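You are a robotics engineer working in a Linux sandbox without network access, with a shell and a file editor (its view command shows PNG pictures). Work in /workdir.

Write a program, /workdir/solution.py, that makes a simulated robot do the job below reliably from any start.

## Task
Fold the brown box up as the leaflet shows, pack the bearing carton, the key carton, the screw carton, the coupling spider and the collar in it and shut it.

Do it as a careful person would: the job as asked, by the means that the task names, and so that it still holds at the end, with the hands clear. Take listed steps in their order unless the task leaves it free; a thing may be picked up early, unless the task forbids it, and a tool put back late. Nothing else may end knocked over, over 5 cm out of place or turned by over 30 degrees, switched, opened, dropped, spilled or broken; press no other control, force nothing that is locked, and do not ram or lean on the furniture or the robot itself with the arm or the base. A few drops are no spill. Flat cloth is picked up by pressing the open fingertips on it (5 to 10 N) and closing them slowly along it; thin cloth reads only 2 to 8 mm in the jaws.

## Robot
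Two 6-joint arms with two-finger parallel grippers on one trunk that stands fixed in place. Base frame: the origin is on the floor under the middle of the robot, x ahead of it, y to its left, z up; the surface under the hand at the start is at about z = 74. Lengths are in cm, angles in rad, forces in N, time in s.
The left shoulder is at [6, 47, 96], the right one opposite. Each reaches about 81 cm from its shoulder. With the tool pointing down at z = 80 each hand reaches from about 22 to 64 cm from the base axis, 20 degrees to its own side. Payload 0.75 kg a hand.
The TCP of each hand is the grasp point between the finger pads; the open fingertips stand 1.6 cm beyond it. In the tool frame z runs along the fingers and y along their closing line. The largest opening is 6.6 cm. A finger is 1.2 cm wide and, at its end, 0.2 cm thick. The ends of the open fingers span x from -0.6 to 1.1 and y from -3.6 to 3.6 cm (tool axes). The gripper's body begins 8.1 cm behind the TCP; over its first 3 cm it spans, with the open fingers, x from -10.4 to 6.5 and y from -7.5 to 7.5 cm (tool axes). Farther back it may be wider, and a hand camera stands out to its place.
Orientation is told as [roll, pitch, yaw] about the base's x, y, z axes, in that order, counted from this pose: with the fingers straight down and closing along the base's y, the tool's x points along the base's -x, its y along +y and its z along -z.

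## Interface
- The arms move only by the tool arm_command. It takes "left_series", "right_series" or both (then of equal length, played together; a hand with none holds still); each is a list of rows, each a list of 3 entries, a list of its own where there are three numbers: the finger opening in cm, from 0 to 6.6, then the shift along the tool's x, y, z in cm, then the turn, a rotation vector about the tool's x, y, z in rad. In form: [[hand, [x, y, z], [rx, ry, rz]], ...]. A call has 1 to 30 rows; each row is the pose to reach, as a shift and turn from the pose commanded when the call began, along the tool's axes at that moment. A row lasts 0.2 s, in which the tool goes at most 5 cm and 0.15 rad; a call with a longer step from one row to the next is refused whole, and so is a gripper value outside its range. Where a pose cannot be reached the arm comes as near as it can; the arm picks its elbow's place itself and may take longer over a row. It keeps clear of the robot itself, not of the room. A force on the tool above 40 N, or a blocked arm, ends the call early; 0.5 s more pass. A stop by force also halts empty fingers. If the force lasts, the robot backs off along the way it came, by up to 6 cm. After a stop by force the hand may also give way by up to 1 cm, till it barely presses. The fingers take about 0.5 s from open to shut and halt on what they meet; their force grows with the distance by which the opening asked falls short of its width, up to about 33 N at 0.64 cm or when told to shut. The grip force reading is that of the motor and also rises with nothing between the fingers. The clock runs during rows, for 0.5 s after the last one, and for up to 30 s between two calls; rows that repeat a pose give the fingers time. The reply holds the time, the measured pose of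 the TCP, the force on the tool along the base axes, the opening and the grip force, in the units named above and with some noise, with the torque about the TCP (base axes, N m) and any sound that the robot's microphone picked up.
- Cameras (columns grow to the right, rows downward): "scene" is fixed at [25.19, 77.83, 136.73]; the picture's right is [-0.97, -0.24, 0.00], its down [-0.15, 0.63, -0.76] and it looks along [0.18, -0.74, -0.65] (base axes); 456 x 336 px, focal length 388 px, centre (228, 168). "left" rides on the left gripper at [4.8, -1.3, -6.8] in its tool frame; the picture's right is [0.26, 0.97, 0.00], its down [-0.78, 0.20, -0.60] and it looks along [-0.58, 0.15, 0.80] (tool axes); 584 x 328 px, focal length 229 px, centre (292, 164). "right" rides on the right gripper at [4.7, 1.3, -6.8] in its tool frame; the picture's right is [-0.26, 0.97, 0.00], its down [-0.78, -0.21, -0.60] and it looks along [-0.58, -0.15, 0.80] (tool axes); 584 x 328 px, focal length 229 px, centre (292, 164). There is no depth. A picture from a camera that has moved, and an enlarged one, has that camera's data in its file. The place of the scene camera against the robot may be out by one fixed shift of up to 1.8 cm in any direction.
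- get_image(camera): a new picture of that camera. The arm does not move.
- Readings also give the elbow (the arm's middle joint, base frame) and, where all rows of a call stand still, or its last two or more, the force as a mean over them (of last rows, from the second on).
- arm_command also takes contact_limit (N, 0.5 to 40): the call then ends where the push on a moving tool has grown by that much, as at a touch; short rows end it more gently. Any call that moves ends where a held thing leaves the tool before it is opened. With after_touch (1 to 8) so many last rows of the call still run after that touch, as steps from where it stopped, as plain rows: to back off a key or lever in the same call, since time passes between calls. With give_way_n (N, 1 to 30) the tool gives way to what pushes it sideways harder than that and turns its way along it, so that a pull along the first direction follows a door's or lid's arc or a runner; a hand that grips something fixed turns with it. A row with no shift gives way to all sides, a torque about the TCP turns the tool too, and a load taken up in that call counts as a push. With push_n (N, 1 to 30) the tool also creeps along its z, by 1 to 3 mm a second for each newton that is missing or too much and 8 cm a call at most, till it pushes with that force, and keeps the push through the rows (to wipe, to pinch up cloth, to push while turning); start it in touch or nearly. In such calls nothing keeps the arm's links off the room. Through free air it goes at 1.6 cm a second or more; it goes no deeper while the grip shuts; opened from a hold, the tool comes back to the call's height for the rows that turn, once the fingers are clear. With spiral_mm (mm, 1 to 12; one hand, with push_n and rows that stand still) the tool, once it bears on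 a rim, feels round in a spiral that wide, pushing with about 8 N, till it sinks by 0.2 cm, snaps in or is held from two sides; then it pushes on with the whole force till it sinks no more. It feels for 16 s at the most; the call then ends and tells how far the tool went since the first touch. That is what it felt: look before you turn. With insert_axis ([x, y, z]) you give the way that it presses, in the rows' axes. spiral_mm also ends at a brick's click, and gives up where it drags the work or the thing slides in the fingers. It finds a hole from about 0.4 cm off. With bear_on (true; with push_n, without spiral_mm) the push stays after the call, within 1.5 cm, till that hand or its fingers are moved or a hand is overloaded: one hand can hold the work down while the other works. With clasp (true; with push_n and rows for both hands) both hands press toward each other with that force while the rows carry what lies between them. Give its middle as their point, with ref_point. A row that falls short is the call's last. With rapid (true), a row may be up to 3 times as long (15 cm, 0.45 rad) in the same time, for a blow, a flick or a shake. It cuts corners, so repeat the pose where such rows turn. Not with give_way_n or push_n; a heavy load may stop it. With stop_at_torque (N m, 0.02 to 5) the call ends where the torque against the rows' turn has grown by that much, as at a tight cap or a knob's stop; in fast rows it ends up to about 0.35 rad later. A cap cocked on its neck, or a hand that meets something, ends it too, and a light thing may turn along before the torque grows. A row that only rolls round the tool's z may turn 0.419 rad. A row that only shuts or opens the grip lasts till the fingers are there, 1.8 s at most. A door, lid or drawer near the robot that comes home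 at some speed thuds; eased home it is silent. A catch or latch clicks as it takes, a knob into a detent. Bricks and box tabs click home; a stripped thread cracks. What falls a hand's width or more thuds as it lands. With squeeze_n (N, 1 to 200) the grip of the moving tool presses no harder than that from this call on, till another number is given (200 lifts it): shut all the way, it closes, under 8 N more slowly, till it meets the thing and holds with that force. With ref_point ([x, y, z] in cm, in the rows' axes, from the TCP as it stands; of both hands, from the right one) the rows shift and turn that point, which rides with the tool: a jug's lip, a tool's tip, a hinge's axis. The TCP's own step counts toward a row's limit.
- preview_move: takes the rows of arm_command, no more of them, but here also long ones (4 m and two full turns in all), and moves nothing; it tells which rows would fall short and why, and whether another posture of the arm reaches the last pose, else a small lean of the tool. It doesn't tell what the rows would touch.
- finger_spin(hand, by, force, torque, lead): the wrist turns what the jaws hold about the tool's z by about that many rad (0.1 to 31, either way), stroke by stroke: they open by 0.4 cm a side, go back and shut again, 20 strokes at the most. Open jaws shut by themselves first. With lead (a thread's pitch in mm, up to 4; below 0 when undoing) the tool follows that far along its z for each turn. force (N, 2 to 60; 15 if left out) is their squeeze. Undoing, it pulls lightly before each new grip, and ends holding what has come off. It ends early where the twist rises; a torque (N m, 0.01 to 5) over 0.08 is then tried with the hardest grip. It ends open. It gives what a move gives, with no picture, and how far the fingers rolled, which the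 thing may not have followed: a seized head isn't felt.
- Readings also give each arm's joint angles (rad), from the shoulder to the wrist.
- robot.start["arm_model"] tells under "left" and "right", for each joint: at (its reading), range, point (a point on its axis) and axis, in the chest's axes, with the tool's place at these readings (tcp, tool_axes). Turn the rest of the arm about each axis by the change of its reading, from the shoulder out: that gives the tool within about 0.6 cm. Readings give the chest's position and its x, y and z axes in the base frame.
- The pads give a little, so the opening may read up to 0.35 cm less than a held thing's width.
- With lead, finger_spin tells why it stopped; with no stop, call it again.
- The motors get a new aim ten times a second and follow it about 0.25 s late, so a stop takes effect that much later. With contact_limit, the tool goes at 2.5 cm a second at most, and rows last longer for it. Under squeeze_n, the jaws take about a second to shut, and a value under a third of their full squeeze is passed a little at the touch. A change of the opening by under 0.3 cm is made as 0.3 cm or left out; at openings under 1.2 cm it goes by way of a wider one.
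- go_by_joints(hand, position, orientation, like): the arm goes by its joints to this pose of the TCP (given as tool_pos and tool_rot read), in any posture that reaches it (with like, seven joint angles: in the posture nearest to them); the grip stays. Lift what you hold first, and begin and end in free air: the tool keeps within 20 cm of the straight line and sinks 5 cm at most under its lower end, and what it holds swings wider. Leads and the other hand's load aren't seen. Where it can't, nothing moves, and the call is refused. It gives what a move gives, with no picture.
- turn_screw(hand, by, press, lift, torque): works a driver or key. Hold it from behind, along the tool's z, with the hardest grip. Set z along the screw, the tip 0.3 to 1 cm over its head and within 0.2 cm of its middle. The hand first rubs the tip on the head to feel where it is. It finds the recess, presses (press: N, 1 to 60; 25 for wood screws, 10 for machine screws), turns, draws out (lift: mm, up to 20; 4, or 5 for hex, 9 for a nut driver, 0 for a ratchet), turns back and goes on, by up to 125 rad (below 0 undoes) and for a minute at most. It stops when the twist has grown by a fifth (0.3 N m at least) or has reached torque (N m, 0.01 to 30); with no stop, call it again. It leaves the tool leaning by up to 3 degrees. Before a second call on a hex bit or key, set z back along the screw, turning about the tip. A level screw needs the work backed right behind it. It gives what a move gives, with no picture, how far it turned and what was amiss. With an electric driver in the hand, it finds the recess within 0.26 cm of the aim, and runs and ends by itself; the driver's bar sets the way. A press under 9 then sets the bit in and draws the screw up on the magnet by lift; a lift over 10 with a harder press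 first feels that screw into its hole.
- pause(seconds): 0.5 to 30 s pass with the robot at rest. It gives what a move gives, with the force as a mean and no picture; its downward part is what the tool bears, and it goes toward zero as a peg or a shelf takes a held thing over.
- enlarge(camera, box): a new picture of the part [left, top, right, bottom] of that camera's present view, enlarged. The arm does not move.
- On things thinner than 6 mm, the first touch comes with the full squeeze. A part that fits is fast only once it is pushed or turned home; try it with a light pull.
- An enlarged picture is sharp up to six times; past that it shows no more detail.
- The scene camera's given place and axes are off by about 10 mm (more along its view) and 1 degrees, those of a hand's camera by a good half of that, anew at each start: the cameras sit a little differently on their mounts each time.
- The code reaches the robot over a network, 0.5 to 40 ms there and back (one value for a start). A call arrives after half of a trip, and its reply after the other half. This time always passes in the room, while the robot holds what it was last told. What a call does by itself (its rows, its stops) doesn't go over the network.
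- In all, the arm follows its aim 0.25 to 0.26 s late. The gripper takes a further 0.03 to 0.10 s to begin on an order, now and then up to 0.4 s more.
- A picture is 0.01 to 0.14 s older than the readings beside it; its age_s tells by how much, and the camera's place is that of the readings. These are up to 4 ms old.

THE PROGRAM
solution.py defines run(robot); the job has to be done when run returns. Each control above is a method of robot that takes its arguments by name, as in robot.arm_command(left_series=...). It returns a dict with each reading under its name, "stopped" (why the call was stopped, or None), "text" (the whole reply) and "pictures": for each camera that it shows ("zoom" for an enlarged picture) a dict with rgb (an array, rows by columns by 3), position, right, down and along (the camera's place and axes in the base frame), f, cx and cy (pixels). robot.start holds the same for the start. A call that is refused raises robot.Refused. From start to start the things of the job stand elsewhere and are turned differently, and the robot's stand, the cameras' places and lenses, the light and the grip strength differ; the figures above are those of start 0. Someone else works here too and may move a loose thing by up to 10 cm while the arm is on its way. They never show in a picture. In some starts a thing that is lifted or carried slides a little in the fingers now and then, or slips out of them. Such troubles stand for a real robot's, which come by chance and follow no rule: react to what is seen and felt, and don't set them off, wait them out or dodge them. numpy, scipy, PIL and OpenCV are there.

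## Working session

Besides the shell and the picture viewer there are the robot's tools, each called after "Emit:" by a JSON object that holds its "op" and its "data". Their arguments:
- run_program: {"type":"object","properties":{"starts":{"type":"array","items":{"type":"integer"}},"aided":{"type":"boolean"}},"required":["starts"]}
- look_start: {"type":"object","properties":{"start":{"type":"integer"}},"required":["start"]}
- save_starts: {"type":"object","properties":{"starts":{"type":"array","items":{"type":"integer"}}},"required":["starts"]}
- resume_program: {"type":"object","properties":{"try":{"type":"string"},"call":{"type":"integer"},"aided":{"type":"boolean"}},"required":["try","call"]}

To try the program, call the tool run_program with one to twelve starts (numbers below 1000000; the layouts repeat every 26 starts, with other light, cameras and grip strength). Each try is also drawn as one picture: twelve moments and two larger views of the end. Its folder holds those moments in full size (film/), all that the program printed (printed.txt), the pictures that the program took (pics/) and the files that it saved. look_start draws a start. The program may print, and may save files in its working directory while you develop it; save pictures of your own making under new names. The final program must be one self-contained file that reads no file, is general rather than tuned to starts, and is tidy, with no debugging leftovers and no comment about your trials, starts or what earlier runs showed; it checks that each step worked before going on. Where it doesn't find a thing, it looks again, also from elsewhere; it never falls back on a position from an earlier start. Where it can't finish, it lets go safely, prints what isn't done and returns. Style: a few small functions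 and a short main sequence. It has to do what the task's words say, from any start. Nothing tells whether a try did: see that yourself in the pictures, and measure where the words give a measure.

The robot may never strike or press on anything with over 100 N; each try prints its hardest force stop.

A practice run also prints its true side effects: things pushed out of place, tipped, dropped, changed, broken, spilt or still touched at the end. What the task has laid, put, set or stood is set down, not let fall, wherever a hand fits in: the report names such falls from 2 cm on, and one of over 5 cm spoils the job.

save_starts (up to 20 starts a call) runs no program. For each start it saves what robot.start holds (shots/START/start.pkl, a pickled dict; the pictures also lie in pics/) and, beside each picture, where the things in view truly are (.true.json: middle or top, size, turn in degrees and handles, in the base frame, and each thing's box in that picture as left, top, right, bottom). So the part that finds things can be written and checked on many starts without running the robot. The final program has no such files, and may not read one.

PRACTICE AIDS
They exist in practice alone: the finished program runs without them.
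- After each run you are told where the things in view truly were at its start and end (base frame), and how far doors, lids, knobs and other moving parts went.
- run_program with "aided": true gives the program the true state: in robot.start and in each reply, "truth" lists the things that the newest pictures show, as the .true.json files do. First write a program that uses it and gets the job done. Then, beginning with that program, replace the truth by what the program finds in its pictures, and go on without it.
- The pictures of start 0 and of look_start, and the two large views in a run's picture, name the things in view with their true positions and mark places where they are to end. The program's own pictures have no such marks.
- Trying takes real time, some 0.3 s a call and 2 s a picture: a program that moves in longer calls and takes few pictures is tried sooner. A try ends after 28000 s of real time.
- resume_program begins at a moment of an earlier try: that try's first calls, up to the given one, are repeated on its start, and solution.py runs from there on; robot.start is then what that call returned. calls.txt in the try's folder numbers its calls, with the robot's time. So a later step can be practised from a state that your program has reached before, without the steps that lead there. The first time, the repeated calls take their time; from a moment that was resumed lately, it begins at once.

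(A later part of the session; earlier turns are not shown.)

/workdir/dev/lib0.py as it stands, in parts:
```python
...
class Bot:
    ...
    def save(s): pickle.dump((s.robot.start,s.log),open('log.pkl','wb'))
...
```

Emit:
{"op": "run_program", "data": {"starts": [1014,1015,1016,1017,1018,1019,1020,1021,1022,1023,1024,1025]}}

```text
start 1014: the program ran to its end; ended at 1762 s after 864 calls; force stops 0; side effects: none; picture: runs/093_start1014/film.png
truly, at the start (base frame, cm): brown box middle [36.3, 5.6, 74.1], turned 20.0 degrees; bearing carton middle [54.1, 31.9, 74.9], turned 115.0 degrees; brown box inside top [36.2, 5.8, 74.3], turned 20.0 degrees; key carton middle [57.5, 21.7, 74.9], turned -161.0 degrees; screw carton middle [57.4, 11.8, 75.0], turned -88.0 degrees; coupling spider middle [56.2, -9.9, 74.8], turned -112.0 degrees; collar middle [60.3, 4.9, 74.8], turned 147.0 degrees; brown box front wall middle [40.2, -4.8, 74.1], turned to -0.0 degrees (shut 90.0, open 0.0); brown box left front ear middle [30.4, -8.6, 74.1], turned to -0.0 degrees (shut 90.0, open 0.0); brown box wall top middle [41.1, -7.3, 74.1], turned to -0.0 degrees (shut 90.0, open 0.0); brown box inner wall middle [42.1, -9.9, 74.1], turned to 0.0 degrees (shut 90.0, open 0.0); brown box lid middle [28.7, 25.9, 74.1], turned to 0.0 degrees (shut 90.0, open 0.0); brown box right lid wing middle [37.6, 29.5, 74.1], turned to 0.0 degrees (shut 90.0, open 0.0); brown box left side middle [26.4, 1.9, 74.1], turned to 0.0 degrees (shut 90.0, open 0.0); brown box back wall middle [32.4, 16.0, 74.1], turned to -0.0 degrees (shut 90.0, open 0.0); brown box right back ear middle [42.3, 19.6, 74.1], turned to 0.0 degrees (shut 90.0, open 0.0)
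truly, at the end (base frame, cm): brown box wall top middle [34.2, -14.0, 78.9], turned to 90.7 degrees (shut 90.0, open 0.0); brown box front wall middle [34.2, -14.3, 76.6], turned to 89.4 degrees (shut 90.0, open 0.0); brown box lid flap middle [34.2, -13.1, 76.9], turned to 86.8 degrees (shut 90.0, open 0.0); brown box inner wall middle [34.2, -13.6, 76.6], turned to 88.5 degrees (shut 90.0, open 0.0); brown box lid middle [34.0, -4.9, 78.9], turned to 92.8 degrees (shut 90.0, open 0.0); brown box left lid wing middle [26.3, -5.4, 77.1], turned to 89.3 degrees (shut 90.0, open 0.0); brown box left side middle [25.9, -5.8, 76.6], turned to 89.9 degrees (shut 90.0, open 0.0); brown box back wall middle [33.8, 3.1, 76.6], turned to 87.4 degrees (shut 90.0, open 0.0); brown box right side middle [42.2, -5.5, 76.6], turned to 89.7 degrees (shut 90.0, open 0.0); key block middle [30.5, 56.5, 76.1], turned -90.0 degrees; small drill bush middle [39.8, 56.0, 75.7], turned -90.0 degrees; small drill bush middle [44.9, 56.0, 75.7], turned -90.0 degrees; large drill bush middle [50.0, 56.0, 75.7], turned -90.0 degrees
truly, parts that move: brown box front wall turns from 90 (shut) to 0 (open) degrees: -0 at the start, -0.3 to 90.6 on the way, 89.4 at the end; brown box left front ear turns from 90 (shut) to 0 (open) degrees: -0 at the start, -69.7 to 152.8 on the way, 89.6 at the end; brown box wall top turns from 90 (shut) to 0 (open) degrees: -0 at the start, -0 to 97.3 on the way, 90.7 at the end; brown box inner wall turns from 90 (shut) to 0 (open) degrees: 0 at the start, -0.1 to 109.1 on the way, 88.5 at the end; brown box lid turns from 90 (shut) to 0 (open) degrees: 0 at the start, -4.2 to 92.8 on the way, 92.8 at the end; brown box right lid wing turns from 90 (shut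) to 0 (open) degrees: 0 at the start, 0 to 161.8 on the way, 94.6 at the end; brown box left side turns from 90 (shut) to 0 (open) degrees: 0 at the start, 0 to 158.1 on the way, 89.9 at the end; brown box back wall turns from 90 (shut) to 0 (open) degrees: -0 at the start, -0.8 to 90.5 on the way, 87.4 at the end

start 1015: the program ran to its end; ended at 1970 s after 990 calls; force stops 0; side effects: none; picture: runs/093_start1015/film.png
truly, at the start (base frame, cm): brown box middle [37.5, 1.2, 74.1], turned -2.0 degrees; bearing carton middle [59.7, 28.5, 74.9], turned -67.0 degrees; brown box inside top [37.5, 1.4, 74.3], turned -2.0 degrees; key carton middle [55.7, 20.1, 74.9], turned -1.0 degrees; screw carton middle [57.6, 10.3, 75.0], turned -99.0 degrees; coupling spider middle [56.2, -0.3, 74.8], turned 34.0 degrees; collar middle [54.1, -16.2, 74.8], turned 179.0 degrees; brown box front wall middle [37.0, -9.9, 74.1], turned to -0.0 degrees (shut 90.0, open 0.0); brown box wall top middle [36.9, -12.6, 74.1], turned to -0.0 degrees (shut 90.0, open 0.0); brown box right lid wing middle [47.9, 22.7, 74.1], turned to 0.0 degrees (shut 90.0, open 0.0); brown box lid middle [38.3, 22.8, 74.1], turned to 0.0 degrees (shut 90.0, open 0.0); brown box left front ear middle [26.5, -9.6, 74.1], turned to -0.0 degrees (shut 90.0, open 0.0); brown box inner wall middle [36.8, -15.3, 74.1], turned to 0.0 degrees (shut 90.0, open 0.0); brown box lid flap middle [38.7, 32.9, 74.1], turned to 0.0 degrees (shut 90.0, open 0.0); brown box left side middle [26.9, 1.6, 74.1], turned to 0.0 degrees (shut 90.0, open 0.0); brown box right front ear middle [47.6, -10.5, 74.1], turned to -0.0 degrees (shut 90.0, open 0.0)
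truly, at the end (base frame, cm): brown box middle [33.4, -5.9, 74.1], turned 1.0 degrees; brown box wall top middle [33.6, -14.2, 78.9], turned to 91.9 degrees (shut 90.0, open 0.0); brown box front wall middle [33.6, -14.6, 76.6], turned to 89.4 degrees (shut 90.0, open 0.0); brown box lid flap middle [33.6, -13.4, 76.9], turned to 86.8 degrees (shut 90.0, open 0.0); brown box inner wall middle [33.6, -13.8, 76.6], turned to 87.2 degrees (shut 90.0, open 0.0); brown box lid middle [33.4, -5.2, 78.9], turned to 92.8 degrees (shut 90.0, open 0.0); brown box left lid wing middle [25.7, -5.7, 77.1], turned to 89.2 degrees (shut 90.0, open 0.0); brown box left side middle [25.2, -6.1, 76.6], turned to 89.4 degrees (shut 90.0, open 0.0); brown box back wall middle [33.2, 2.9, 76.6], turned to 87.4 degrees (shut 90.0, open 0.0); brown box right side middle [41.6, -5.7, 76.6], turned to 90.2 degrees (shut 90.0, open 0.0); yellow hex key middle [30.5, 51.5, 80.0], turned -90.0 degrees; key block middle [30.5, 51.5, 76.1], turned -90.0 degrees; small drill bush middle [39.8, 51.0, 75.7], turned -90.0 degrees; small drill bush middle [44.9, 51.0, 75.7], turned -90.0 degrees; large drill bush middle [50.0, 51.0, 75.7], turned -90.0 degrees; rest button middle [42.4, 56.0, 75.5], turned -90.0 degrees
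truly, parts that move: brown box front wall turns from 90 (shut) to 0 (open) degrees: -0 at the start, -0.2 to 90.6 on the way, 89.4 at the end; brown box wall top turns from 90 (shut) to 0 (open) degrees: -0 at the start, -0 to 97.4 on the way, 91.9 at the end; brown box right lid wing turns from 90 (shut) to 0 (open) degrees: 0 at the start, 0 to 162.1 on the way, 94.9 at the end; brown box lid turns from 90 (shut) to 0 (open) degrees: 0 at the start, -3.3 to 92.8 on the way, 92.8 at the end; brown box left front ear turns from 90 (shut) to 0 (open) degrees: -0 at the start, -43.4 to 154.1 on the way, 89.6 at the end; brown box inner wall turns from 90 (shut) to 0 (open) degrees: 0 at the start, -0.1 to 107.5 on the way, 87.2 at the end; brown box lid flap turns from 90 (shut) to 0 (open) degrees: 0 at the start, 0 to 120.7 on the way, 86.8 at the end; brown box left side turns from 90 (shut) to 0 (open) degrees: 0 at the start, 0 to 150.4 on the way, 89.4 at the end

start 1016: the program ran to its end; ended at 2045 s after 1011 calls; force stops 0; side effects: none; picture: runs/093_start1016/film.png
truly, at the start (base frame, cm): brown box middle [34.4, -11.4, 74.1], turned 13.0 degrees; bearing carton middle [55.2, 10.7, 74.9], turned -59.0 degrees; brown box inside top [34.3, -11.2, 74.3], turned 13.0 degrees; key carton middle [57.1, -1.5, 74.9], turned 0.0 degrees; screw carton middle [58.9, 20.6, 75.0], turned 54.0 degrees; coupling spider middle [55.0, -14.7, 74.8], turned -100.0 degrees; collar middle [60.6, -22.2, 74.8], turned 92.0 degrees; brown box right lid wing middle [38.8, 12.1, 74.1], turned to 0.0 degrees (shut 90.0, open 0.0); brown box inner wall middle [38.1, -27.5, 74.1], turned to 0.0 degrees (shut 90.0, open 0.0); brown box wall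 top middle [37.5, -24.8, 74.1], turned to -0.0 degrees (shut 90.0, open 0.0); brown box right front ear middle [47.2, -20.0, 74.1], turned to -0.0 degrees (shut 90.0, open 0.0); brown box front wall middle [36.8, -22.2, 74.1], turned to -0.0 degrees (shut 90.0, open 0.0); brown box lid middle [29.6, 9.7, 74.1], turned to 0.0 degrees (shut 90.0, open 0.0); brown box right back ear middle [42.2, 1.7, 74.1], turned to 0.0 degrees (shut 90.0, open 0.0); brown box lid flap middle [27.3, 19.5, 74.1], turned to 0.0 degrees (shut 90.0, open 0.0); brown box back wall middle [31.9, -0.6, 74.1], turned to -0.0 degrees (shut 90.0, open 0.0)
truly, at the end (base frame, cm): brown box wall top middle [32.6, -15.0, 79.0], turned to 89.3 degrees (shut 90.0, open 0.0); brown box front wall middle [32.6, -15.4, 76.6], turned to 89.4 degrees (shut 90.0, open 0.0); brown box inner wall middle [32.6, -14.6, 76.6], turned to 89.8 degrees (shut 90.0, open 0.0); brown box lid flap middle [32.6, -14.2, 76.8], turned to 86.3 degrees (shut 90.0, open 0.0); yellow hex key middle [30.5, 41.5, 80.0], turned -90.0 degrees; brown box lid middle [32.9, -6.0, 78.8], turned to 93.3 degrees (shut 90.0, open 0.0); brown box left lid wing middle [25.2, -6.0, 77.0], turned to 89.2 degrees (shut 90.0, open 0.0); brown box left side middle [24.7, -6.4, 76.6], turned to 89.4 degrees (shut 90.0, open 0.0); brown box back wall middle [33.2, 2.1, 76.6], turned to 87.4 degrees (shut 90.0, open 0.0); brown box right side middle [41.0, -7.0, 76.6], turned to 89.8 degrees (shut 90.0, open 0.0); key block middle [30.5, 41.5, 76.1], turned -90.0 degrees; small drill bush middle [39.8, 41.0, 75.7], turned -90.0 degrees; small drill bush middle [44.9, 41.0, 75.7], turned -90.0 degrees; large drill bush middle [50.0, 41.0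, 75.7], turned -90.0 degrees; rest button middle [42.4, 46.0, 75.5], turned -90.0 degrees; bush block middle [47.5, 43.5, 74.6], turned -90.0 degrees
truly, parts that move: brown box right lid wing turns from 90 (shut) to 0 (open) degrees: 0 at the start, 0 to 163.7 on the way, 96.1 at the end; brown box inner wall turns from 90 (shut) to 0 (open) degrees: 0 at the start, 0 to 110 on the way, 89.8 at the end; brown box wall top turns from 90 (shut) to 0 (open) degrees: -0 at the start, -0 to 96.3 on the way, 89.3 at the end; brown box right front ear turns from 90 (shut) to 0 (open) degrees: -0 at the start, -75.1 to 153.6 on the way, 89.6 at the end; brown box front wall turns from 90 (shut) to 0 (open) degrees: -0 at the start, -0.2 to 90.6 on the way, 89.4 at the end; brown box lid turns from 90 (shut) to 0 (open) degrees: 0 at the start, -3.3 to 93.3 on the way, 93.3 at the end; brown box right back ear turns from 90 (shut) to 0 (open) degrees: 0 at the start, -75 to 153.8 on the way, 89.4 at the end; brown box lid flap turns from 90 (shut) to 0 (open) degrees: 0 at the start, 0 to 119.9 on the way, 86.3 at the end

start 1017: the program ran to its end; ended at 2042 s after 1005 calls; force stops 0; side effects: none; picture: runs/093_start1017/film.png
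truly, at the start (base frame, cm): brown box middle [34.3, 1.8, 74.1], turned 24.0 degrees; bearing carton middle [56.3, 25.7, 74.9], turned 40.0 degrees; brown box inside top [34.2, 1.9, 74.3], turned 24.0 degrees; key carton middle [57.1, 3.4, 74.9], turned -174.0 degrees; screw carton middle [57.5, -4.3, 75.0], turned -83.0 degrees; coupling spider middle [51.8, -23.8, 74.8], turned 151.0 degrees; collar middle [55.8, -15.4, 74.8], turned 30.0 degrees; brown box back wall middle [29.8, 11.9, 74.1], turned to -0.0 degrees (shut 90.0, open 0.0); brown box right back ear middle [39.5, 16.1, 74.1], turned to 0.0 degrees (shut 90.0, open 0.0); brown box lid middle [25.6, 21.6, 74.1], turned to -0.0 degrees (shut 90.0, open 0.0); brown box left back ear middle [20.2, 7.7, 74.1], turned to 0.0 degrees (shut 90.0, open 0.0); brown box right side middle [44.0, 6.0, 74.1], turned to 0.0 degrees (shut 90.0, open 0.0); brown box right lid wing middle [34.3, 25.7, 74.1], turned to 0.0 degrees (shut 90.0, open 0.0); brown box left front ear middle [29.1, -12.7, 74.1], turned to -0.0 degrees (shut 90.0, open 0.0); brown box left side middle [24.6, -2.4, 74.1], turned to 0.0 degrees (shut 90.0, open 0.0); brown box left lid wing middle [16.7, 18.1, 74.1], turned to 0.0 degrees (shut 90.0, open 0.0)
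truly, at the end (base frame, cm): brown box wall top middle [33.1, -13.9, 79.0], turned to 90.4 degrees (shut 90.0, open 0.0); brown box front wall middle [33.1, -14.2, 76.6], turned to 89.4 degrees (shut 90.0, open 0.0); brown box lid flap middle [33.1, -13.1, 77.0], turned to 86.8 degrees (shut 90.0, open 0.0); brown box inner wall middle [33.1, -13.5, 76.6], turned to 88.7 degrees (shut 90.0, open 0.0); yellow hex key middle [30.5, 41.5, 80.0], turned -90.0 degrees; brown box lid middle [32.7, -4.8, 78.9], turned to 92.8 degrees (shut 90.0, open 0.0); brown box left lid wing middle [25.0, -5.5, 77.1], turned to 89.1 degrees (shut 90.0, open 0.0); brown box left side middle [24.7, -5.9, 76.6], turned to 91.1 degrees (shut 90.0, open 0.0); key block middle [30.5, 41.5, 76.1], turned -90.0 degrees; brown box back wall middle [32.4, 3.2, 76.6], turned to 87.4 degrees (shut 90.0, open 0.0); brown box right side middle [40.9, -5.2, 76.6], turned to 89.5 degrees (shut 90.0, open 0.0); small drill bush middle [39.8, 41.0, 75.7], turned -90.0 degrees; small drill bush middle [44.9, 41.0, 75.7], turned -90.0 degrees; rest button middle [42.4, 46.0, 75.5], turned -90.0 degrees; large drill bush middle [50.0, 41.0, 75.7], turned -90.0 degrees; bush block middle [47.5, 43.5, 74.6], turned -90.0 degrees
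truly, parts that move: brown box back wall turns from 90 (shut) to 0 (open) degrees: -0 at the start, -2.1 to 90.5 on the way, 87.4 at the end; brown box right back ear turns from 90 (shut) to 0 (open) degrees: 0 at the start, -75.6 to 151.6 on the way, 89.4 at the end; brown box lid turns from 90 (shut) to 0 (open) degrees: -0 at the start, -3.3 to 92.8 on the way, 92.8 at the end; brown box left back ear turns from 90 (shut) to 0 (open) degrees: 0 at the start, -55.5 to 153.5 on the way, 89.5 at the end; brown box right side turns from 90 (shut) to 0 (open) degrees: 0 at the start, 0 to 159.9 on the way, 89.5 at the end; brown box right lid wing turns from 90 (shut) to 0 (open) degrees: 0 at the start, 0 to 160.6 on the way, 94.2 at the end; brown box left front ear turns from 90 (shut) to 0 (open) degrees: -0 at the start, -55.6 to 153.3 on the way, 89.6 at the end; brown box left side turns from 90 (shut) to 0 (open) degrees: 0 at the start, 0 to 153.8 on the way, 91.1 at the end

start 1018: the program ran to its end; ended at 2006 s after 982 calls; force stops 0; side effects: none; picture: runs/093_start1018/film.png
truly, at the start (base frame, cm): brown box middle [39.3, -7.5, 74.1], turned 14.0 degrees; bearing carton middle [51.0, 17.0, 74.9], turned 77.0 degrees; brown box inside top [39.3, -7.4, 74.3], turned 14.0 degrees; key carton middle [61.3, -8.3, 74.9], turned -106.0 degrees; screw carton middle [55.6, 5.9, 75.0], turned -74.0 degrees; coupling spider middle [60.2, -20.5, 74.8], turned 64.0 degrees; collar middle [60.5, -30.6, 74.8], turned 117.0 degrees; brown box right lid wing middle [43.1, 16.1, 74.1], turned to 0.0 degrees (shut 90.0, open 0.0); brown box lid middle [33.9, 13.4, 74.1], turned to 0.0 degrees (shut 90.0, open 0.0); yellow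 hex key middle [30.5, 31.5, 80.0], turned -90.0 degrees; brown box lid flap middle [31.4, 23.2, 74.1], turned to 0.0 degrees (shut 90.0, open 0.0); brown box back wall middle [36.6, 3.2, 74.1], turned to -0.0 degrees (shut 90.0, open 0.0); brown box right back ear middle [46.8, 5.8, 74.1], turned to 0.0 degrees (shut 90.0, open 0.0); small drill bush middle [39.8, 31.0, 75.7], turned -90.0 degrees; brown box left lid wing middle [24.6, 11.3, 74.1], turned to 0.0 degrees (shut 90.0, open 0.0); small drill bush middle [44.9, 31.0, 75.7], turned -90.0 degrees
truly, at the end (base frame, cm): yellow hex key middle [30.5, 31.5, 80.0], turned -90.0 degrees; brown box wall top middle [33.6, -13.6, 78.9], turned to 90.6 degrees (shut 90.0, open 0.0); brown box front wall middle [33.6, -13.9, 76.6], turned to 89.4 degrees (shut 90.0, open 0.0); brown box lid flap middle [33.6, -12.7, 76.9], turned to 86.7 degrees (shut 90.0, open 0.0); key block middle [30.5, 31.5, 76.1], turned -90.0 degrees; brown box inner wall middle [33.6, -13.2, 76.6], turned to 88.5 degrees (shut 90.0, open 0.0); small drill bush middle [39.8, 31.0, 75.7], turned -90.0 degrees; brown box lid middle [33.4, -4.5, 78.9], turned to 92.9 degrees (shut 90.0, open 0.0); small drill bush middle [44.9, 31.0, 75.7], turned -90.0 degrees; brown box left lid wing middle [25.7, -5.0, 77.0], turned to 89.6 degrees (shut 90.0, open 0.0); rest button middle [42.4, 36.0, 75.5], turned -90.0 degrees; brown box left side middle [25.2, -5.4, 76.6], turned to 89.3 degrees (shut 90.0, open 0.0); brown box back wall middle [33.2, 3.6, 76.6], turned to 87.4 degrees (shut 90.0, open 0.0); brown box right side middle [41.5, -5.0, 76.6], turned to 90.5 degrees (shut 90.0, open 0.0); star knob middle [30.0, 42.2, 75.1], turned -90.0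 degrees; large drill bush middle [50.0, 31.0, 75.7], turned -90.0 degrees
truly, parts that move: brown box right lid wing turns from 90 (shut) to 0 (open) degrees: 0 at the start, 0 to 160.9 on the way, 94.9 at the end; brown box lid turns from 90 (shut) to 0 (open) degrees: 0 at the start, -3.3 to 92.9 on the way, 92.9 at the end; brown box lid flap turns from 90 (shut) to 0 (open) degrees: 0 at the start, 0 to 120.2 on the way, 86.7 at the end; brown box back wall turns from 90 (shut) to 0 (open) degrees: -0 at the start, -2 to 90.5 on the way, 87.4 at the end; brown box right back ear turns from 90 (shut) to 0 (open) degrees: 0 at the start, -75.3 to 153.1 on the way, 89.4 at the end; brown box left lid wing turns from 90 (shut) to 0 (open) degrees: 0 at the start, 0 to 154.9 on the way, 89.6 at the end; brown box left back ear turns from 90 (shut) to 0 (open) degrees: 0 at the start, -51.6 to 153.7 on the way, 89.4 at the end; brown box left front ear turns from 90 (shut) to 0 (open) degrees: -0 at the start, -51.6 to 154.3 on the way, 89.6 at the end

start 1019: the program ran to its end; ended at 2641 s after 1335 calls; force stops 1, the hardest at 40 N; side effects: none; picture: runs/093_start1019/film.png
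truly, at the start (base frame, cm): brown box middle [35.7, -12.9, 74.1], turned 28.0 degrees; bearing carton middle [56.3, 21.9, 74.9], turned 86.0 degrees; brown box inside top [35.7, -12.8, 74.3], turned 28.0 degrees; key carton middle [58.8, -2.1, 74.9], turned 73.0 degrees; screw carton middle [61.4, -21.0, 75.0], turned 91.0 degrees; coupling spider middle [48.6, 13.2, 74.8], turned 135.0 degrees; collar middle [60.0, -13.4, 74.8], turned -90.0 degrees; brown box front wall middle [40.9, -22.7, 74.1], turned to -0.0 degrees (shut 90.0, open 0.0); brown box wall top middle [42.2, -25.2, 74.1], turned to 0.0 degrees (shut 90.0, open 0.0); brown box left front ear middle [31.6, -27.8, 74.1], turned to -0.0 degrees (shut 90.0, open 0.0); brown box right lid wing middle [34.0, 10.9, 74.1], turned to 0.0 degrees (shut 90.0, open 0.0); brown box inner wall middle [43.4, -27.5, 74.1], turned to 0.0 degrees (shut 90.0, open 0.0); brown box left side middle [26.4, -17.8, 74.1], turned to 0.0 degrees (shut 90.0, open 0.0); brown box lid middle [25.7, 6.2, 74.1], turned to -0.0 degrees (shut 90.0, open 0.0); brown box right front ear middle [50.3, -18.0, 74.1], turned to -0.0 degrees (shut 90.0, open 0.0); brown box lid flap middle [21.0, 15.2, 74.1], turned to 0.0 degrees (shut 90.0, open 0.0)
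truly, at the end (base frame, cm): brown box wall top middle [33.5, -13.8, 79.0], turned to 90.1 degrees (shut 90.0, open 0.0); brown box front wall middle [33.5, -14.1, 76.6], turned to 89.4 degrees (shut 90.0, open 0.0); brown box lid flap middle [33.5, -13.0, 76.9], turned to 86.7 degrees (shut 90.0, open 0.0); yellow hex key middle [30.5, 41.5, 80.0], turned -90.0 degrees; brown box inner wall middle [33.5, -13.4, 76.6], turned to 89.0 degrees (shut 90.0, open 0.0); brown box lid middle [33.3, -4.7, 78.9], turned to 92.9 degrees (shut 90.0, open 0.0); brown box left lid wing middle [25.5, -5.3, 77.0], turned to 88.6 degrees (shut 90.0, open 0.0); brown box left side middle [25.1, -5.7, 76.6], turned to 89.6 degrees (shut 90.0, open 0.0); key block middle [30.5, 41.5, 76.1], turned -90.0 degrees; brown box back wall middle [33.0, 3.3, 76.6], turned to 87.4 degrees (shut 90.0, open 0.0); brown box right side middle [41.4, -5.2, 76.6], turned to 90.4 degrees (shut 90.0, open 0.0); small drill bush middle [39.8, 41.0, 75.7], turned -90.0 degrees; small drill bush middle [44.9, 41.0, 75.7], turned -90.0 degrees; rest button middle [42.4, 46.0, 75.5], turned -90.0 degrees; large drill bush middle [50.0, 41.0, 75.7], turned -90.0 degrees; bush block middle [47.5, 43.5, 74.6], turned -90.0 degrees
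truly, parts that move: brown box front wall turns from 90 (shut) to 0 (open) degrees: -0 at the start, -0.2 to 90.5 on the way, 89.4 at the end; brown box wall top turns from 90 (shut) to 0 (open) degrees: 0 at the start, -0.1 to 97.7 on the way, 90.1 at the end; brown box left front ear turns from 90 (shut) to 0 (open) degrees: -0 at the start, -68.5 to 154.6 on the way, 89.6 at the end; brown box right lid wing turns from 90 (shut) to 0 (open) degrees: 0 at the start, 0 to 164.2 on the way, 96.3 at the end; brown box inner wall turns from 90 (shut) to 0 (open) degrees: 0 at the start, 0 to 106.3 on the way, 89 at the end; brown box left side turns from 90 (shut) to 0 (open) degrees: 0 at the start, 0 to 157.7 on the way, 89.6 at the end; brown box lid turns from 90 (shut) to 0 (open) degrees: -0 at the start, -3.3 to 93 on the way, 92.9 at the end; brown box right front ear turns from 90 (shut) to 0 (open) degrees: -0 at the start, -73.9 to 152.1 on the way, 89.6 at the end
While trying to lift the far wing: stopped in row 4 (left hand): the force on the tool passed its limit at 40 N (the readings are from after the stop); the commanded pose is now the measured one

start 1020: the program ran to its end; ended at 762 s after 398 calls; force stops 1, the hardest at 40 N; side effects: none; picture: runs/093_start1020/film.png
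truly, at the start (base frame, cm): brown box middle [42.2, -0.7, 74.1], turned 3.0 degrees; bearing carton middle [61.6, 16.3, 74.9], turned 44.0 degrees; brown box inside top [42.2, -0.6, 74.3], turned 3.0 degrees; key carton middle [59.5, 4.9, 74.9], turned -103.0 degrees; screw carton middle [61.3, -8.9, 75.0], turned -30.0 degrees; coupling spider middle [66.6, -26.4, 74.8], turned -161.0 degrees; collar middle [59.5, -18.1, 74.8], turned -173.0 degrees; bush plate middle [35.0, 75.5, 75.9], turned -90.0 degrees; spacer sleeve middle [42.5, 62.0, 76.1], turned -90.0 degrees; star knob middle [35.0, 60.0, 75.1], turned -90.0 degrees; centre locator middle [45.5, 74.5, 75.3], turned -90.0 degrees; spacer sleeve middle [42.5, 55.5, 76.1], turned -90.0 degrees; screw block middle [45.8, 82.5, 75.4], turned -90.0 degrees; star knob middle [35.0, 52.2, 75.1], turned -90.0 degrees; yellow hex key middle [35.5, 41.5, 80.0], turned -90.0 degrees; jig base middle [53.5, 61.0, 78.3], turned -90.0 degrees
truly, at the end (base frame, cm): brown box middle [36.8, -6.6, 74.2], turned 0.0 degrees; bearing carton middle [61.6, 16.3, 74.9], turned 44.0 degrees; brown box inside top [36.8, -6.5, 74.3], turned 0.0 degrees; key carton middle [59.5, 4.9, 74.9], turned -103.0 degrees; screw carton middle [61.3, -8.9, 75.0], turned -30.0 degrees; coupling spider middle [66.6, -26.4, 74.8], turned -161.0 degrees; collar middle [59.5, -18.1, 74.8], turned -173.0 degrees; yellow hex key middle [35.5, 41.5, 80.0], turned -90.0 degrees; brown box left front ear middle [27.0, -17.3, 76.6], turned to -34.3 degrees (shut 90.0, open 0.0); brown box inner wall middle [36.7, -23.0, 74.9], turned to 16.5 degrees (shut 90.0, open 0.0); brown box right front ear middle [42.0, -15.1, 76.6], turned to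 88.1 degrees (shut 90.0, open 0.0); brown box lid flap middle [36.9, 25.1, 74.2], turned to 0.4 degrees (shut 90.0, open 0.0); brown box wall top middle [36.8, -20.4, 74.2], turned to 1.3 degrees (shut 90.0, open 0.0); brown box lid middle [36.9, 15.0, 74.1], turned to 0.0 degrees (shut 90.0, open 0.0); brown box front wall middle [36.8, -17.7, 74.1], turned to 0.0 degrees (shut 90.0, open 0.0); brown box left lid wing middle [27.3, 15.3, 74.2], turned to 0.4 degrees (shut 90.0, open 0.0)
truly, parts that move: brown box lid flap turns from 90 (shut) to 0 (open) degrees: 0 at the start, 0 to 0.4 on the way, 0.4 at the end; brown box left side turns from 90 (shut) to 0 (open) degrees: 0 at the start, 0 to 156.3 on the way, 91.7 at the end; brown box left back ear turns from 90 (shut) to 0 (open) degrees: 0 at the start, -63.9 to 0.1 on the way, -34.4 at the end; brown box left front ear turns from 90 (shut) to 0 (open) degrees: -0 at the start, -64 to -0 on the way, -34.3 at the end; brown box back wall turns from 90 (shut) to 0 (open) degrees: -0 at the start, -0.7 to 0.2 on the way, -0 at the end; brown box left lid wing turns from 90 (shut) to 0 (open) degrees: 0 at the start, 0 to 0.5 on the way, 0.4 at the end; brown box front wall turns from 90 (shut) to 0 (open) degrees: -0 at the start, -0.2 to 0.3 on the way, 0 at the end; brown box lid turns from 90 (shut) to 0 (open) degrees: 0 at the start, -0.1 to 0.9 on the way, 0 at the end
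While trying to turn in the near back ear: the box is not where it was
While trying to turn in the near back ear: the box is not where it was
While trying to turn in the near back ear: the box is not where it was
While trying to turn in the near back ear: the box is not where it was
Gave up: could not turn in the near back ear. Not done: folding the box, packing the parts, shutting the lid.

start 1021: the program ran to its end; ended at 1797 s after 877 calls; force stops 0; side effects: none; picture: runs/093_start1021/film.png
truly, at the start (base frame, cm): brown box middle [34.0, 5.6, 74.1], turned 10.0 degrees; bearing carton middle [52.5, 30.3, 74.9], turned 167.0 degrees; brown box inside top [34.0, 5.8, 74.3], turned 10.0 degrees; key carton middle [58.9, 6.4, 74.9], turned -159.0 degrees; screw carton middle [57.6, 16.7, 75.0], turned -56.0 degrees; coupling spider middle [48.4, -14.2, 74.8], turned -100.0 degrees; collar middle [56.9, -8.4, 74.8], turned 179.0 degrees; brown box back wall middle [32.0, 16.5, 74.1], turned to -0.0 degrees (shut 90.0, open 0.0); brown box right back ear middle [42.3, 18.4, 74.1], turned to 0.0 degrees (shut 90.0, open 0.0); brown box lid middle [30.0, 26.9, 74.1], turned to 0.0 degrees (shut 90.0, open 0.0); brown box right lid wing middle [39.4, 28.9, 74.1], turned to 0.0 degrees (shut 90.0, open 0.0); brown box right side middle [44.4, 7.5, 74.1], turned to 0.0 degrees (shut 90.0, open 0.0); brown box left back ear middle [21.6, 14.5, 74.1], turned to 0.0 degrees (shut 90.0, open 0.0); brown box left lid wing middle [20.6, 25.4, 74.1], turned to 0.0 degrees (shut 90.0, open 0.0); brown box lid flap middle [28.2, 36.8, 74.1], turned to 0.0 degrees (shut 90.0, open 0.0); brown box left side middle [23.6, 3.7, 74.1], turned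 to 0.0 degrees (shut 90.0, open 0.0)
truly, at the end (base frame, cm): brown box wall top middle [34.0, -13.6, 78.9], turned to 90.7 degrees (shut 90.0, open 0.0); brown box front wall middle [34.0, -13.9, 76.6], turned to 89.4 degrees (shut 90.0, open 0.0); brown box lid flap middle [34.0, -12.8, 76.9], turned to 86.8 degrees (shut 90.0, open 0.0); brown box inner wall middle [34.0, -13.2, 76.6], turned to 88.4 degrees (shut 90.0, open 0.0); brown box lid middle [33.6, -4.5, 78.9], turned to 92.8 degrees (shut 90.0, open 0.0); brown box left lid wing middle [25.9, -5.2, 77.1], turned to 89.1 degrees (shut 90.0, open 0.0); brown box left side middle [25.4, -5.6, 76.6], turned to 89.3 degrees (shut 90.0, open 0.0); brown box right side middle [41.7, -4.8, 76.6], turned to 90.6 degrees (shut 90.0, open 0.0); brown box back wall middle [33.2, 3.5, 76.6], turned to 87.4 degrees (shut 90.0, open 0.0); yellow hex key middle [30.5, 51.5, 80.0], turned -90.0 degrees; key block middle [30.5, 51.5, 76.1], turned -90.0 degrees; small drill bush middle [39.8, 51.0, 75.7], turned -90.0 degrees; small drill bush middle [44.9, 51.0, 75.7], turned -90.0 degrees; large drill bush middle [50.0, 51.0, 75.7], turned -90.0 degrees; rest button middle [42.4, 56.0, 75.5], turned -90.0 degrees; bush block middle [47.5, 53.5, 74.6], turned -90.0 degrees
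truly, parts that move: brown box back wall turns from 90 (shut) to 0 (open) degrees: -0 at the start, -2.2 to 90.5 on the way, 87.4 at the end; brown box right back ear turns from 90 (shut) to 0 (open) degrees: 0 at the start, -75.7 to 152 on the way, 89.5 at the end; brown box lid turns from 90 (shut) to 0 (open) degrees: 0 at the start, -4 to 92.8 on the way, 92.8 at the end; brown box right lid wing turns from 90 (shut) to 0 (open) degrees: 0 at the start, 0 to 161.7 on the way, 94.9 at the end; brown box right side turns from 90 (shut) to 0 (open) degrees: 0 at the start, 0 to 159.9 on the way, 90.6 at the end; brown box left back ear turns from 90 (shut) to 0 (open) degrees: 0 at the start, -50.4 to 153.6 on the way, 89.4 at the end; brown box left lid wing turns from 90 (shut) to 0 (open) degrees: 0 at the start, 0 to 153.9 on the way, 89.1 at the end; brown box lid flap turns from 90 (shut) to 0 (open) degrees: 0 at the start, 0 to 121.7 on the way, 86.8 at the end
While trying to pack the parts: stopped in row 5 (left hand): the held thing left the tool; the commanded pose is now the measured one

start 1022: the program ran to its end; ended at 1957 s after 971 calls; force stops 0; side effects: none; picture: runs/093_start1022/film.png
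truly, at the start (base frame, cm): brown box middle [35.0, -2.5, 74.1], turned 22.0 degrees; bearing carton middle [56.7, 22.7, 74.9], turned -29.0 degrees; brown box inside top [35.0, -2.4, 74.3], turned 22.0 degrees; key carton middle [58.0, 11.2, 74.9], turned -32.0 degrees; screw carton middle [55.3, -2.3, 75.0], turned -89.0 degrees; coupling spider middle [53.0, -18.2, 74.8], turned 172.0 degrees; collar middle [57.2, -11.9, 74.8], turned -72.0 degrees; brown box right lid wing middle [35.6, 21.4, 74.1], turned to 0.0 degrees (shut 90.0, open 0.0); brown box right back ear middle [40.6, 11.7, 74.1], turned to 0.0 degrees (shut 90.0, open 0.0); yellow hex key middle [30.5, 41.5, 80.0], turned -90.0 degrees; brown box left front ear middle [29.5, -16.9, 74.1], turned to -0.0 degrees (shut 90.0, open 0.0); brown box front wall middle [39.2, -12.8, 74.1], turned to -0.0 degrees (shut 90.0, open 0.0); brown box lid middle [26.9, 17.5, 74.1], turned to -0.0 degrees (shut 90.0, open 0.0); brown box wall top middle [40.3, -15.3, 74.1], turned to -0.0 degrees (shut 90.0, open 0.0); brown box left side middle [25.3, -6.5, 74.1], turned to 0.0 degrees (shut 90.0, open 0.0); brown box inner wall middle [41.3, -17.8, 74.1], turned to 0.0 degrees (shut 90.0, open 0.0)
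truly, at the end (base frame, cm): brown box wall top middle [33.6, -14.1, 79.0], turned to 89.1 degrees (shut 90.0, open 0.0); brown box front wall middle [33.6, -14.4, 76.6], turned to 89.4 degrees (shut 90.0, open 0.0); brown box lid flap middle [33.5, -13.2, 76.9], turned to 86.7 degrees (shut 90.0, open 0.0); yellow hex key middle [30.5, 41.5, 80.0], turned -90.0 degrees; brown box inner wall middle [33.5, -13.7, 76.6], turned to 90.0 degrees (shut 90.0, open 0.0); brown box lid middle [33.4, -5.0, 78.9], turned to 93.0 degrees (shut 90.0, open 0.0); brown box left lid wing middle [25.7, -5.4, 77.0], turned to 89.5 degrees (shut 90.0, open 0.0); brown box left side middle [25.2, -5.8, 76.6], turned to 89.3 degrees (shut 90.0, open 0.0); key block middle [30.5, 41.5, 76.1], turned -90.0 degrees; brown box back wall middle [33.3, 3.1, 76.6], turned to 87.4 degrees (shut 90.0, open 0.0); brown box right side middle [41.6, -5.6, 76.6], turned to 89.3 degrees (shut 90.0, open 0.0); small drill bush middle [39.8, 41.0, 75.7], turned -90.0 degrees; small drill bush middle [44.9, 41.0, 75.7], turned -90.0 degrees; rest button middle [42.4, 46.0, 75.5], turned -90.0 degrees; large drill bush middle [50.0, 41.0, 75.7], turned -90.0 degrees; bush block middle [47.5, 43.5, 74.6], turned -90.0 degrees
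truly, parts that move: brown box right lid wing turns from 90 (shut) to 0 (open) degrees: 0 at the start, 0 to 158.4 on the way, 90.6 at the end; brown box right back ear turns from 90 (shut) to 0 (open) degrees: 0 at the start, -73.4 to 150.7 on the way, 89.4 at the end; brown box left front ear turns from 90 (shut) to 0 (open) degrees: -0 at the start, -70.6 to 153.6 on the way, 89.6 at the end; brown box front wall turns from 90 (shut) to 0 (open) degrees: -0 at the start, -0.2 to 90.6 on the way, 89.4 at the end; brown box lid turns from 90 (shut) to 0 (open) degrees: -0 at the start, -3.2 to 93 on the way, 93 at the end; brown box wall top turns from 90 (shut) to 0 (open) degrees: -0 at the start, -0 to 97.9 on the way, 89.1 at the end; brown box left side turns from 90 (shut) to 0 (open) degrees: 0 at the start, 0 to 158.3 on the way, 89.3 at the end; brown box inner wall turns from 90 (shut) to 0 (open) degrees: 0 at the start, 0 to 108.7 on the way, 90 at the end
While trying to pack the parts: the fingers do not get down beside the bearing carton

start 1023: the program ran to its end; ended at 1821 s after 898 calls; force stops 0; side effects: none; picture: runs/093_start1023/film.png
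truly, at the start (base frame, cm): brown box middle [35.6, 10.2, 74.1], turned 10.0 degrees; bearing carton middle [61.1, 35.1, 74.9], turned 5.0 degrees; brown box inside top [35.5, 10.4, 74.3], turned 10.0 degrees; key carton middle [54.4, 23.8, 74.9], turned -145.0 degrees; screw carton middle [57.8, 11.0, 75.0], turned -22.0 degrees; coupling spider middle [59.3, 3.7, 74.8], turned -33.0 degrees; collar middle [52.7, -10.3, 74.8], turned 61.0 degrees; brown box right back ear middle [44.0, 22.9, 74.1], turned to 0.0 degrees (shut 90.0, open 0.0); brown box right lid wing middle [41.0, 33.5, 74.1], turned to 0.0 degrees (shut 90.0, open 0.0); brown box back wall middle [33.6, 21.1, 74.1], turned to -0.0 degrees (shut 90.0, open 0.0); brown box lid middle [31.7, 31.5, 74.1], turned to 0.0 degrees (shut 90.0, open 0.0); brown box right side middle [46.0, 12.1, 74.1], turned to 0.0 degrees (shut 90.0, open 0.0); brown box lid flap middle [29.9, 41.4, 74.1], turned to 0.0 degrees (shut 90.0, open 0.0); brown box left lid wing middle [22.2, 30.1, 74.1], turned to 0.0 degrees (shut 90.0, open 0.0); brown box left back ear middle [23.2, 19.1, 74.1], turned to 0.0 degrees (shut 90.0, open 0.0); brown box left front ear middle [27.2, -2.8, 74.1], turned to -0.0 degrees (shut 90.0, open 0.0)
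truly, at the end (base frame, cm): brown box wall top middle [33.6, -14.2, 79.0], turned to 89.1 degrees (shut 90.0, open 0.0); brown box front wall middle [33.6, -14.5, 76.6], turned to 89.4 degrees (shut 90.0, open 0.0); brown box inner wall middle [33.6, -13.8, 76.6], turned to 90.0 degrees (shut 90.0, open 0.0); brown box lid flap middle [33.6, -13.4, 76.7], turned to 86.2 degrees (shut 90.0, open 0.0); brown box lid middle [33.7, -5.1, 78.8], turned to 93.5 degrees (shut 90.0, open 0.0); brown box left lid wing middle [26.0, -5.4, 76.9], turned to 88.8 degrees (shut 90.0, open 0.0); brown box left side middle [25.5, -5.8, 76.6], turned to 89.4 degrees (shut 90.0, open 0.0); brown box back wall middle [33.8, 2.9, 76.6], turned to 87.4 degrees (shut 90.0, open 0.0); brown box right side middle [41.9, -5.9, 76.6], turned to 89.4 degrees (shut 90.0, open 0.0); yellow hex key middle [30.5, 56.5, 80.0], turned -90.0 degrees; key block middle [30.5, 56.5, 76.1], turned -90.0 degrees; small drill bush middle [39.8, 56.0, 75.7], turned -90.0 degrees; small drill bush middle [44.9, 56.0, 75.7], turned -90.0 degrees; large drill bush middle [50.0, 56.0, 75.7], turned -90.0 degrees
truly, parts that move: brown box right back ear turns from 90 (shut) to 0 (open) degrees: 0 at the start, -74.2 to 151.1 on the way, 89.4 at the end; brown box right lid wing turns from 90 (shut) to 0 (open) degrees: 0 at the start, 0 to 161.9 on the way, 95.4 at the end; brown box back wall turns from 90 (shut) to 0 (open) degrees: -0 at the start, -2.8 to 90.5 on the way, 87.4 at the end; brown box lid turns from 90 (shut) to 0 (open) degrees: 0 at the start, -3.3 to 93.5 on the way, 93.5 at the end; brown box right side turns from 90 (shut) to 0 (open) degrees: 0 at the start, 0 to 159.5 on the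 way, 89.4 at the end; brown box lid flap turns from 90 (shut) to 0 (open) degrees: 0 at the start, 0 to 115.9 on the way, 86.2 at the end; brown box left lid wing turns from 90 (shut) to 0 (open) degrees: 0 at the start, 0 to 155.8 on the way, 88.8 at the end; brown box left back ear turns from 90 (shut) to 0 (open) degrees: 0 at the start, -68.1 to 154.6 on the way, 89.4 at the end

start 1024: the program ran to its end; ended at 1881 s after 926 calls; force stops 0; side effects: none; picture: runs/093_start1024/film.png
truly, at the start (base frame, cm): brown box middle [32.4, -3.9, 74.1], turned 12.0 degrees; bearing carton middle [56.3, 13.9, 74.9], turned -100.0 degrees; key carton middle [49.9, 28.4, 74.9], turned -102.0 degrees; screw carton middle [58.9, -2.0, 75.0], turned -64.0 degrees; coupling spider middle [50.5, -0.7, 74.8], turned -103.0 degrees; collar middle [57.9, -24.9, 74.8], turned 108.0 degrees; brown box inner wall middle [35.8, -20.1, 74.1], turned to 0.0 degrees (shut 90.0, open 0.0); brown box wall top middle [35.2, -17.4, 74.1], turned to -0.0 degrees (shut 90.0, open 0.0); brown box lid middle [27.9, 17.2, 74.1], turned to -0.0 degrees (shut 90.0, open 0.0); brown box front wall middle [34.7, -14.7, 74.1], turned to -0.0 degrees (shut 90.0, open 0.0); brown box right lid wing middle [37.1, 19.5, 74.1], turned to 0.0 degrees (shut 90.0, open 0.0); brown box back wall middle [30.1, 6.9, 74.1], turned to -0.0 degrees (shut 90.0, open 0.0); brown box right back ear middle [40.4, 9.1, 74.1], turned to 0.0 degrees (shut 90.0, open 0.0); brown box right front ear middle [45.0, -12.7, 74.1], turned to -0.0 degrees (shut 90.0, open 0.0); brown box left lid wing middle [18.4, 15.6, 74.1], turned to 0.0 degrees (shut 90.0, open 0.0); brown box lid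 flap middle [25.8, 27.1, 74.1], turned to 0.0 degrees (shut 90.0, open 0.0)
truly, at the end (base frame, cm): brown box wall top middle [34.3, -14.1, 79.0], turned to 90.2 degrees (shut 90.0, open 0.0); brown box front wall middle [34.3, -14.5, 76.6], turned to 89.4 degrees (shut 90.0, open 0.0); brown box lid flap middle [34.3, -13.3, 76.9], turned to 86.8 degrees (shut 90.0, open 0.0); brown box inner wall middle [34.3, -13.8, 76.6], turned to 89.0 degrees (shut 90.0, open 0.0); yellow hex key middle [30.5, 41.5, 80.0], turned -90.0 degrees; brown box lid middle [34.1, -5.1, 78.9], turned to 92.8 degrees (shut 90.0, open 0.0); brown box left lid wing middle [26.3, -5.6, 77.1], turned to 89.0 degrees (shut 90.0, open 0.0); brown box left side middle [25.9, -6.0, 76.6], turned to 89.7 degrees (shut 90.0, open 0.0); brown box back wall middle [33.8, 3.0, 76.6], turned to 87.4 degrees (shut 90.0, open 0.0); key block middle [30.5, 41.5, 76.1], turned -90.0 degrees; brown box right side middle [42.2, -5.6, 76.6], turned to 89.9 degrees (shut 90.0, open 0.0); small drill bush middle [39.8, 41.0, 75.7], turned -90.0 degrees; small drill bush middle [44.9, 41.0, 75.7], turned -90.0 degrees; rest button middle [42.4, 46.0, 75.5], turned -90.0 degrees; large drill bush middle [50.0, 41.0, 75.7], turned -90.0 degrees; bush block middle [47.5, 43.5, 74.6], turned -90.0 degrees
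truly, parts that move: brown box inner wall turns from 90 (shut) to 0 (open) degrees: 0 at the start, 0 to 111.3 on the way, 89 at the end; brown box wall top turns from 90 (shut) to 0 (open) degrees: -0 at the start, -0.1 to 97.4 on the way, 90.2 at the end; brown box lid turns from 90 (shut) to 0 (open) degrees: -0 at the start, -3.3 to 92.8 on the way, 92.8 at the end; brown box front wall turns from 90 (shut) to 0 (open) degrees: -0 at the start, -0.2 to 90.6 on the way, 89.4 at the end; brown box right lid wing turns from 90 (shut) to 0 (open) degrees: 0 at the start, 0 to 160 on the way, 94 at the end; brown box back wall turns from 90 (shut) to 0 (open) degrees: -0 at the start, -1.5 to 90.5 on the way, 87.4 at the end; brown box right back ear turns from 90 (shut) to 0 (open) degrees: 0 at the start, -75.2 to 152.6 on the way, 89.4 at the end; brown box right front ear turns from 90 (shut) to 0 (open) degrees: -0 at the start, -75.2 to 153.1 on the way, 89.6 at the end

start 1025: the program ran to its end; ended at 1997 s after 984 calls; force stops 0; side effects: none; picture: runs/093_start1025/film.png
truly, at the start (base frame, cm): brown box middle [34.2, 8.4, 74.1], turned -10.0 degrees; bearing carton middle [55.8, 25.8, 74.9], turned -49.0 degrees; brown box inside top [34.2, 8.6, 74.3], turned -10.0 degrees; key carton middle [57.3, 17.9, 74.9], turned 13.0 degrees; screw carton middle [67.1, -12.5, 75.0], turned 1.0 degrees; coupling spider middle [56.3, 9.4, 74.8], turned -125.0 degrees; collar middle [54.6, -6.4, 74.8], turned 125.0 degrees; brown box inner wall middle [31.1, -7.8, 74.1], turned to 0.0 degrees (shut 90.0, open 0.0); brown box wall top middle [31.6, -5.2, 74.1], turned to -0.0 degrees (shut 90.0, open 0.0); brown box front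 wall middle [32.1, -2.5, 74.1], turned to -0.0 degrees (shut 90.0, open 0.0); brown box right front ear middle [42.5, -4.6, 74.1], turned to -0.0 degrees (shut 90.0, open 0.0); brown box back wall middle [36.2, 19.3, 74.1], turned to -0.0 degrees (shut 90.0, open 0.0); brown box left front ear middle [21.7, -0.7, 74.1], turned to -0.0 degrees (shut 90.0, open 0.0); brown box lid middle [38.1, 29.7, 74.1], turned to 0.0 degrees (shut 90.0, open 0.0); brown box right side middle [44.5, 6.5, 74.1], turned to 0.0 degrees (shut 90.0, open 0.0); brown box right back ear middle [46.5, 17.3, 74.1], turned to 0.0 degrees (shut 90.0, open 0.0)
truly, at the end (base frame, cm): brown box wall top middle [34.7, -14.3, 78.9], turned to 91.0 degrees (shut 90.0, open 0.0); brown box front wall middle [34.7, -14.6, 76.6], turned to 89.4 degrees (shut 90.0, open 0.0); brown box lid flap middle [34.6, -13.5, 76.9], turned to 86.8 degrees (shut 90.0, open 0.0); brown box inner wall middle [34.6, -13.9, 76.6], turned to 88.1 degrees (shut 90.0, open 0.0); brown box lid middle [34.4, -5.2, 78.9], turned to 92.9 degrees (shut 90.0, open 0.0); brown box left lid wing middle [26.7, -5.8, 77.0], turned to 88.8 degrees (shut 90.0, open 0.0); brown box left side middle [26.3, -6.2, 76.6], turned to 89.4 degrees (shut 90.0, open 0.0); brown box back wall middle [34.2, 2.8, 76.6], turned to 87.4 degrees (shut 90.0, open 0.0); brown box right side middle [42.5, -5.7, 76.6], turned to 90.6 degrees (shut 90.0, open 0.0); yellow hex key middle [30.5, 51.5, 80.0], turned -90.0 degrees; key block middle [30.5, 51.5, 76.1], turned -90.0 degrees; small drill bush middle [39.8, 51.0, 75.7], turned -90.0 degrees; small drill bush middle [44.9, 51.0, 75.7], turned -90.0 degrees; large drill bush middle [50.0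, 51.0, 75.7], turned -90.0 degrees; rest button middle [42.4, 56.0, 75.5], turned -90.0 degrees; bush block middle [47.5, 53.5, 74.6], turned -90.0 degrees
truly, parts that move: brown box inner wall turns from 90 (shut) to 0 (open) degrees: 0 at the start, 0 to 109.2 on the way, 88.1 at the end; brown box wall top turns from 90 (shut) to 0 (open) degrees: -0 at the start, -0 to 97.4 on the way, 91 at the end; brown box front wall turns from 90 (shut) to 0 (open) degrees: -0 at the start, -0.2 to 90.6 on the way, 89.4 at the end; brown box right front ear turns from 90 (shut) to 0 (open) degrees: -0 at the start, -75.8 to 152.8 on the way, 89.6 at the end; brown box back wall turns from 90 (shut) to 0 (open) degrees: -0 at the start, -1.4 to 90.5 on the way, 87.4 at the end; brown box left front ear turns from 90 (shut) to 0 (open) degrees: -0 at the start, -42.1 to 154.3 on the way, 89.6 at the end; brown box lid turns from 90 (shut) to 0 (open) degrees: 0 at the start, -3.3 to 92.9 on the way, 92.9 at the end; brown box right side turns from 90 (shut) to 0 (open) degrees: 0 at the start, 0 to 160 on the way, 90.6 at the end
```

```bash
cd /workdir; for d in runs/093*; do echo "$d $(grep pause $d/calls.txt | cut -d' ' -f1 | awk '{printf "%d ",$1-p; p=$1}')"; done; ls -d runs/*start6 runs/*start32 2>/dev/null; python - <<'E'
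import glob,numpy as np
from PIL import Image
def fs(d): return [f for f in sorted(glob.glob(d+'/pics/*.png'),key=lambda f:int(f.split('/')[-1].split('_')[0])) if f.endswith(('left.png','right.png'))]
a=fs('/workdir/runs/093_start1020'); print([f.split('/')[-1] for f in a[-14:]])
I=[np.array(Image.open(f).convert('RGB')) for f in a[-4:]]
Image.fromarray(np.vstack([np.hstack(I[:2]),np.hstack(I[2:])])).save('/workdir/view/a.png')
E
ls runs/093_start1020 runs/093_start1020/pics | head -20
```

```text
runs/093_start1014 138 77 246 18 58 59 24 198 42 
runs/093_start1015 138 127 265 18 110 59 24 203 42 
runs/093_start1016 138 95 265 18 180 77 24 167 43 
runs/093_start1017 138 77 267 18 112 59 24 264 42 
runs/093_start1018 137 95 263 18 110 59 24 230 42 
runs/093_start1019 138 163 263 18 130 111 77 42 347 42 
runs/093_start1020 137 77 
runs/093_start1021 138 77 245 18 58 59 24 212 42 
runs/093_start1022 138 77 245 18 178 59 24 185 43 
runs/093_start1023 157 77 246 18 58 77 42 177 42 
runs/093_start1024 137 77 245 18 112 59 24 207 43 
runs/093_start1025 157 77 245 18 110 77 24 230 42 
runs/079_start6
['381_left.png', '382_right.png', '385_right.png', '394_left.png', '401_left.png', '402_right.png', '406_right.png', '414_left.png', '421_left.png', '422_right.png', '426_right.png', '434_left.png', '441_left.png', '442_right.png']
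runs/093_start1020:
calls.txt
film
film.png
pics
printed.txt
solution.py

runs/093_start1020/pics:
000_left.json
000_left.png
000_right.json
000_right.png
000_scene.json
000_scene.png
005_left.json
005_left.png
009_left.json
009_left.png
012_left.json
```

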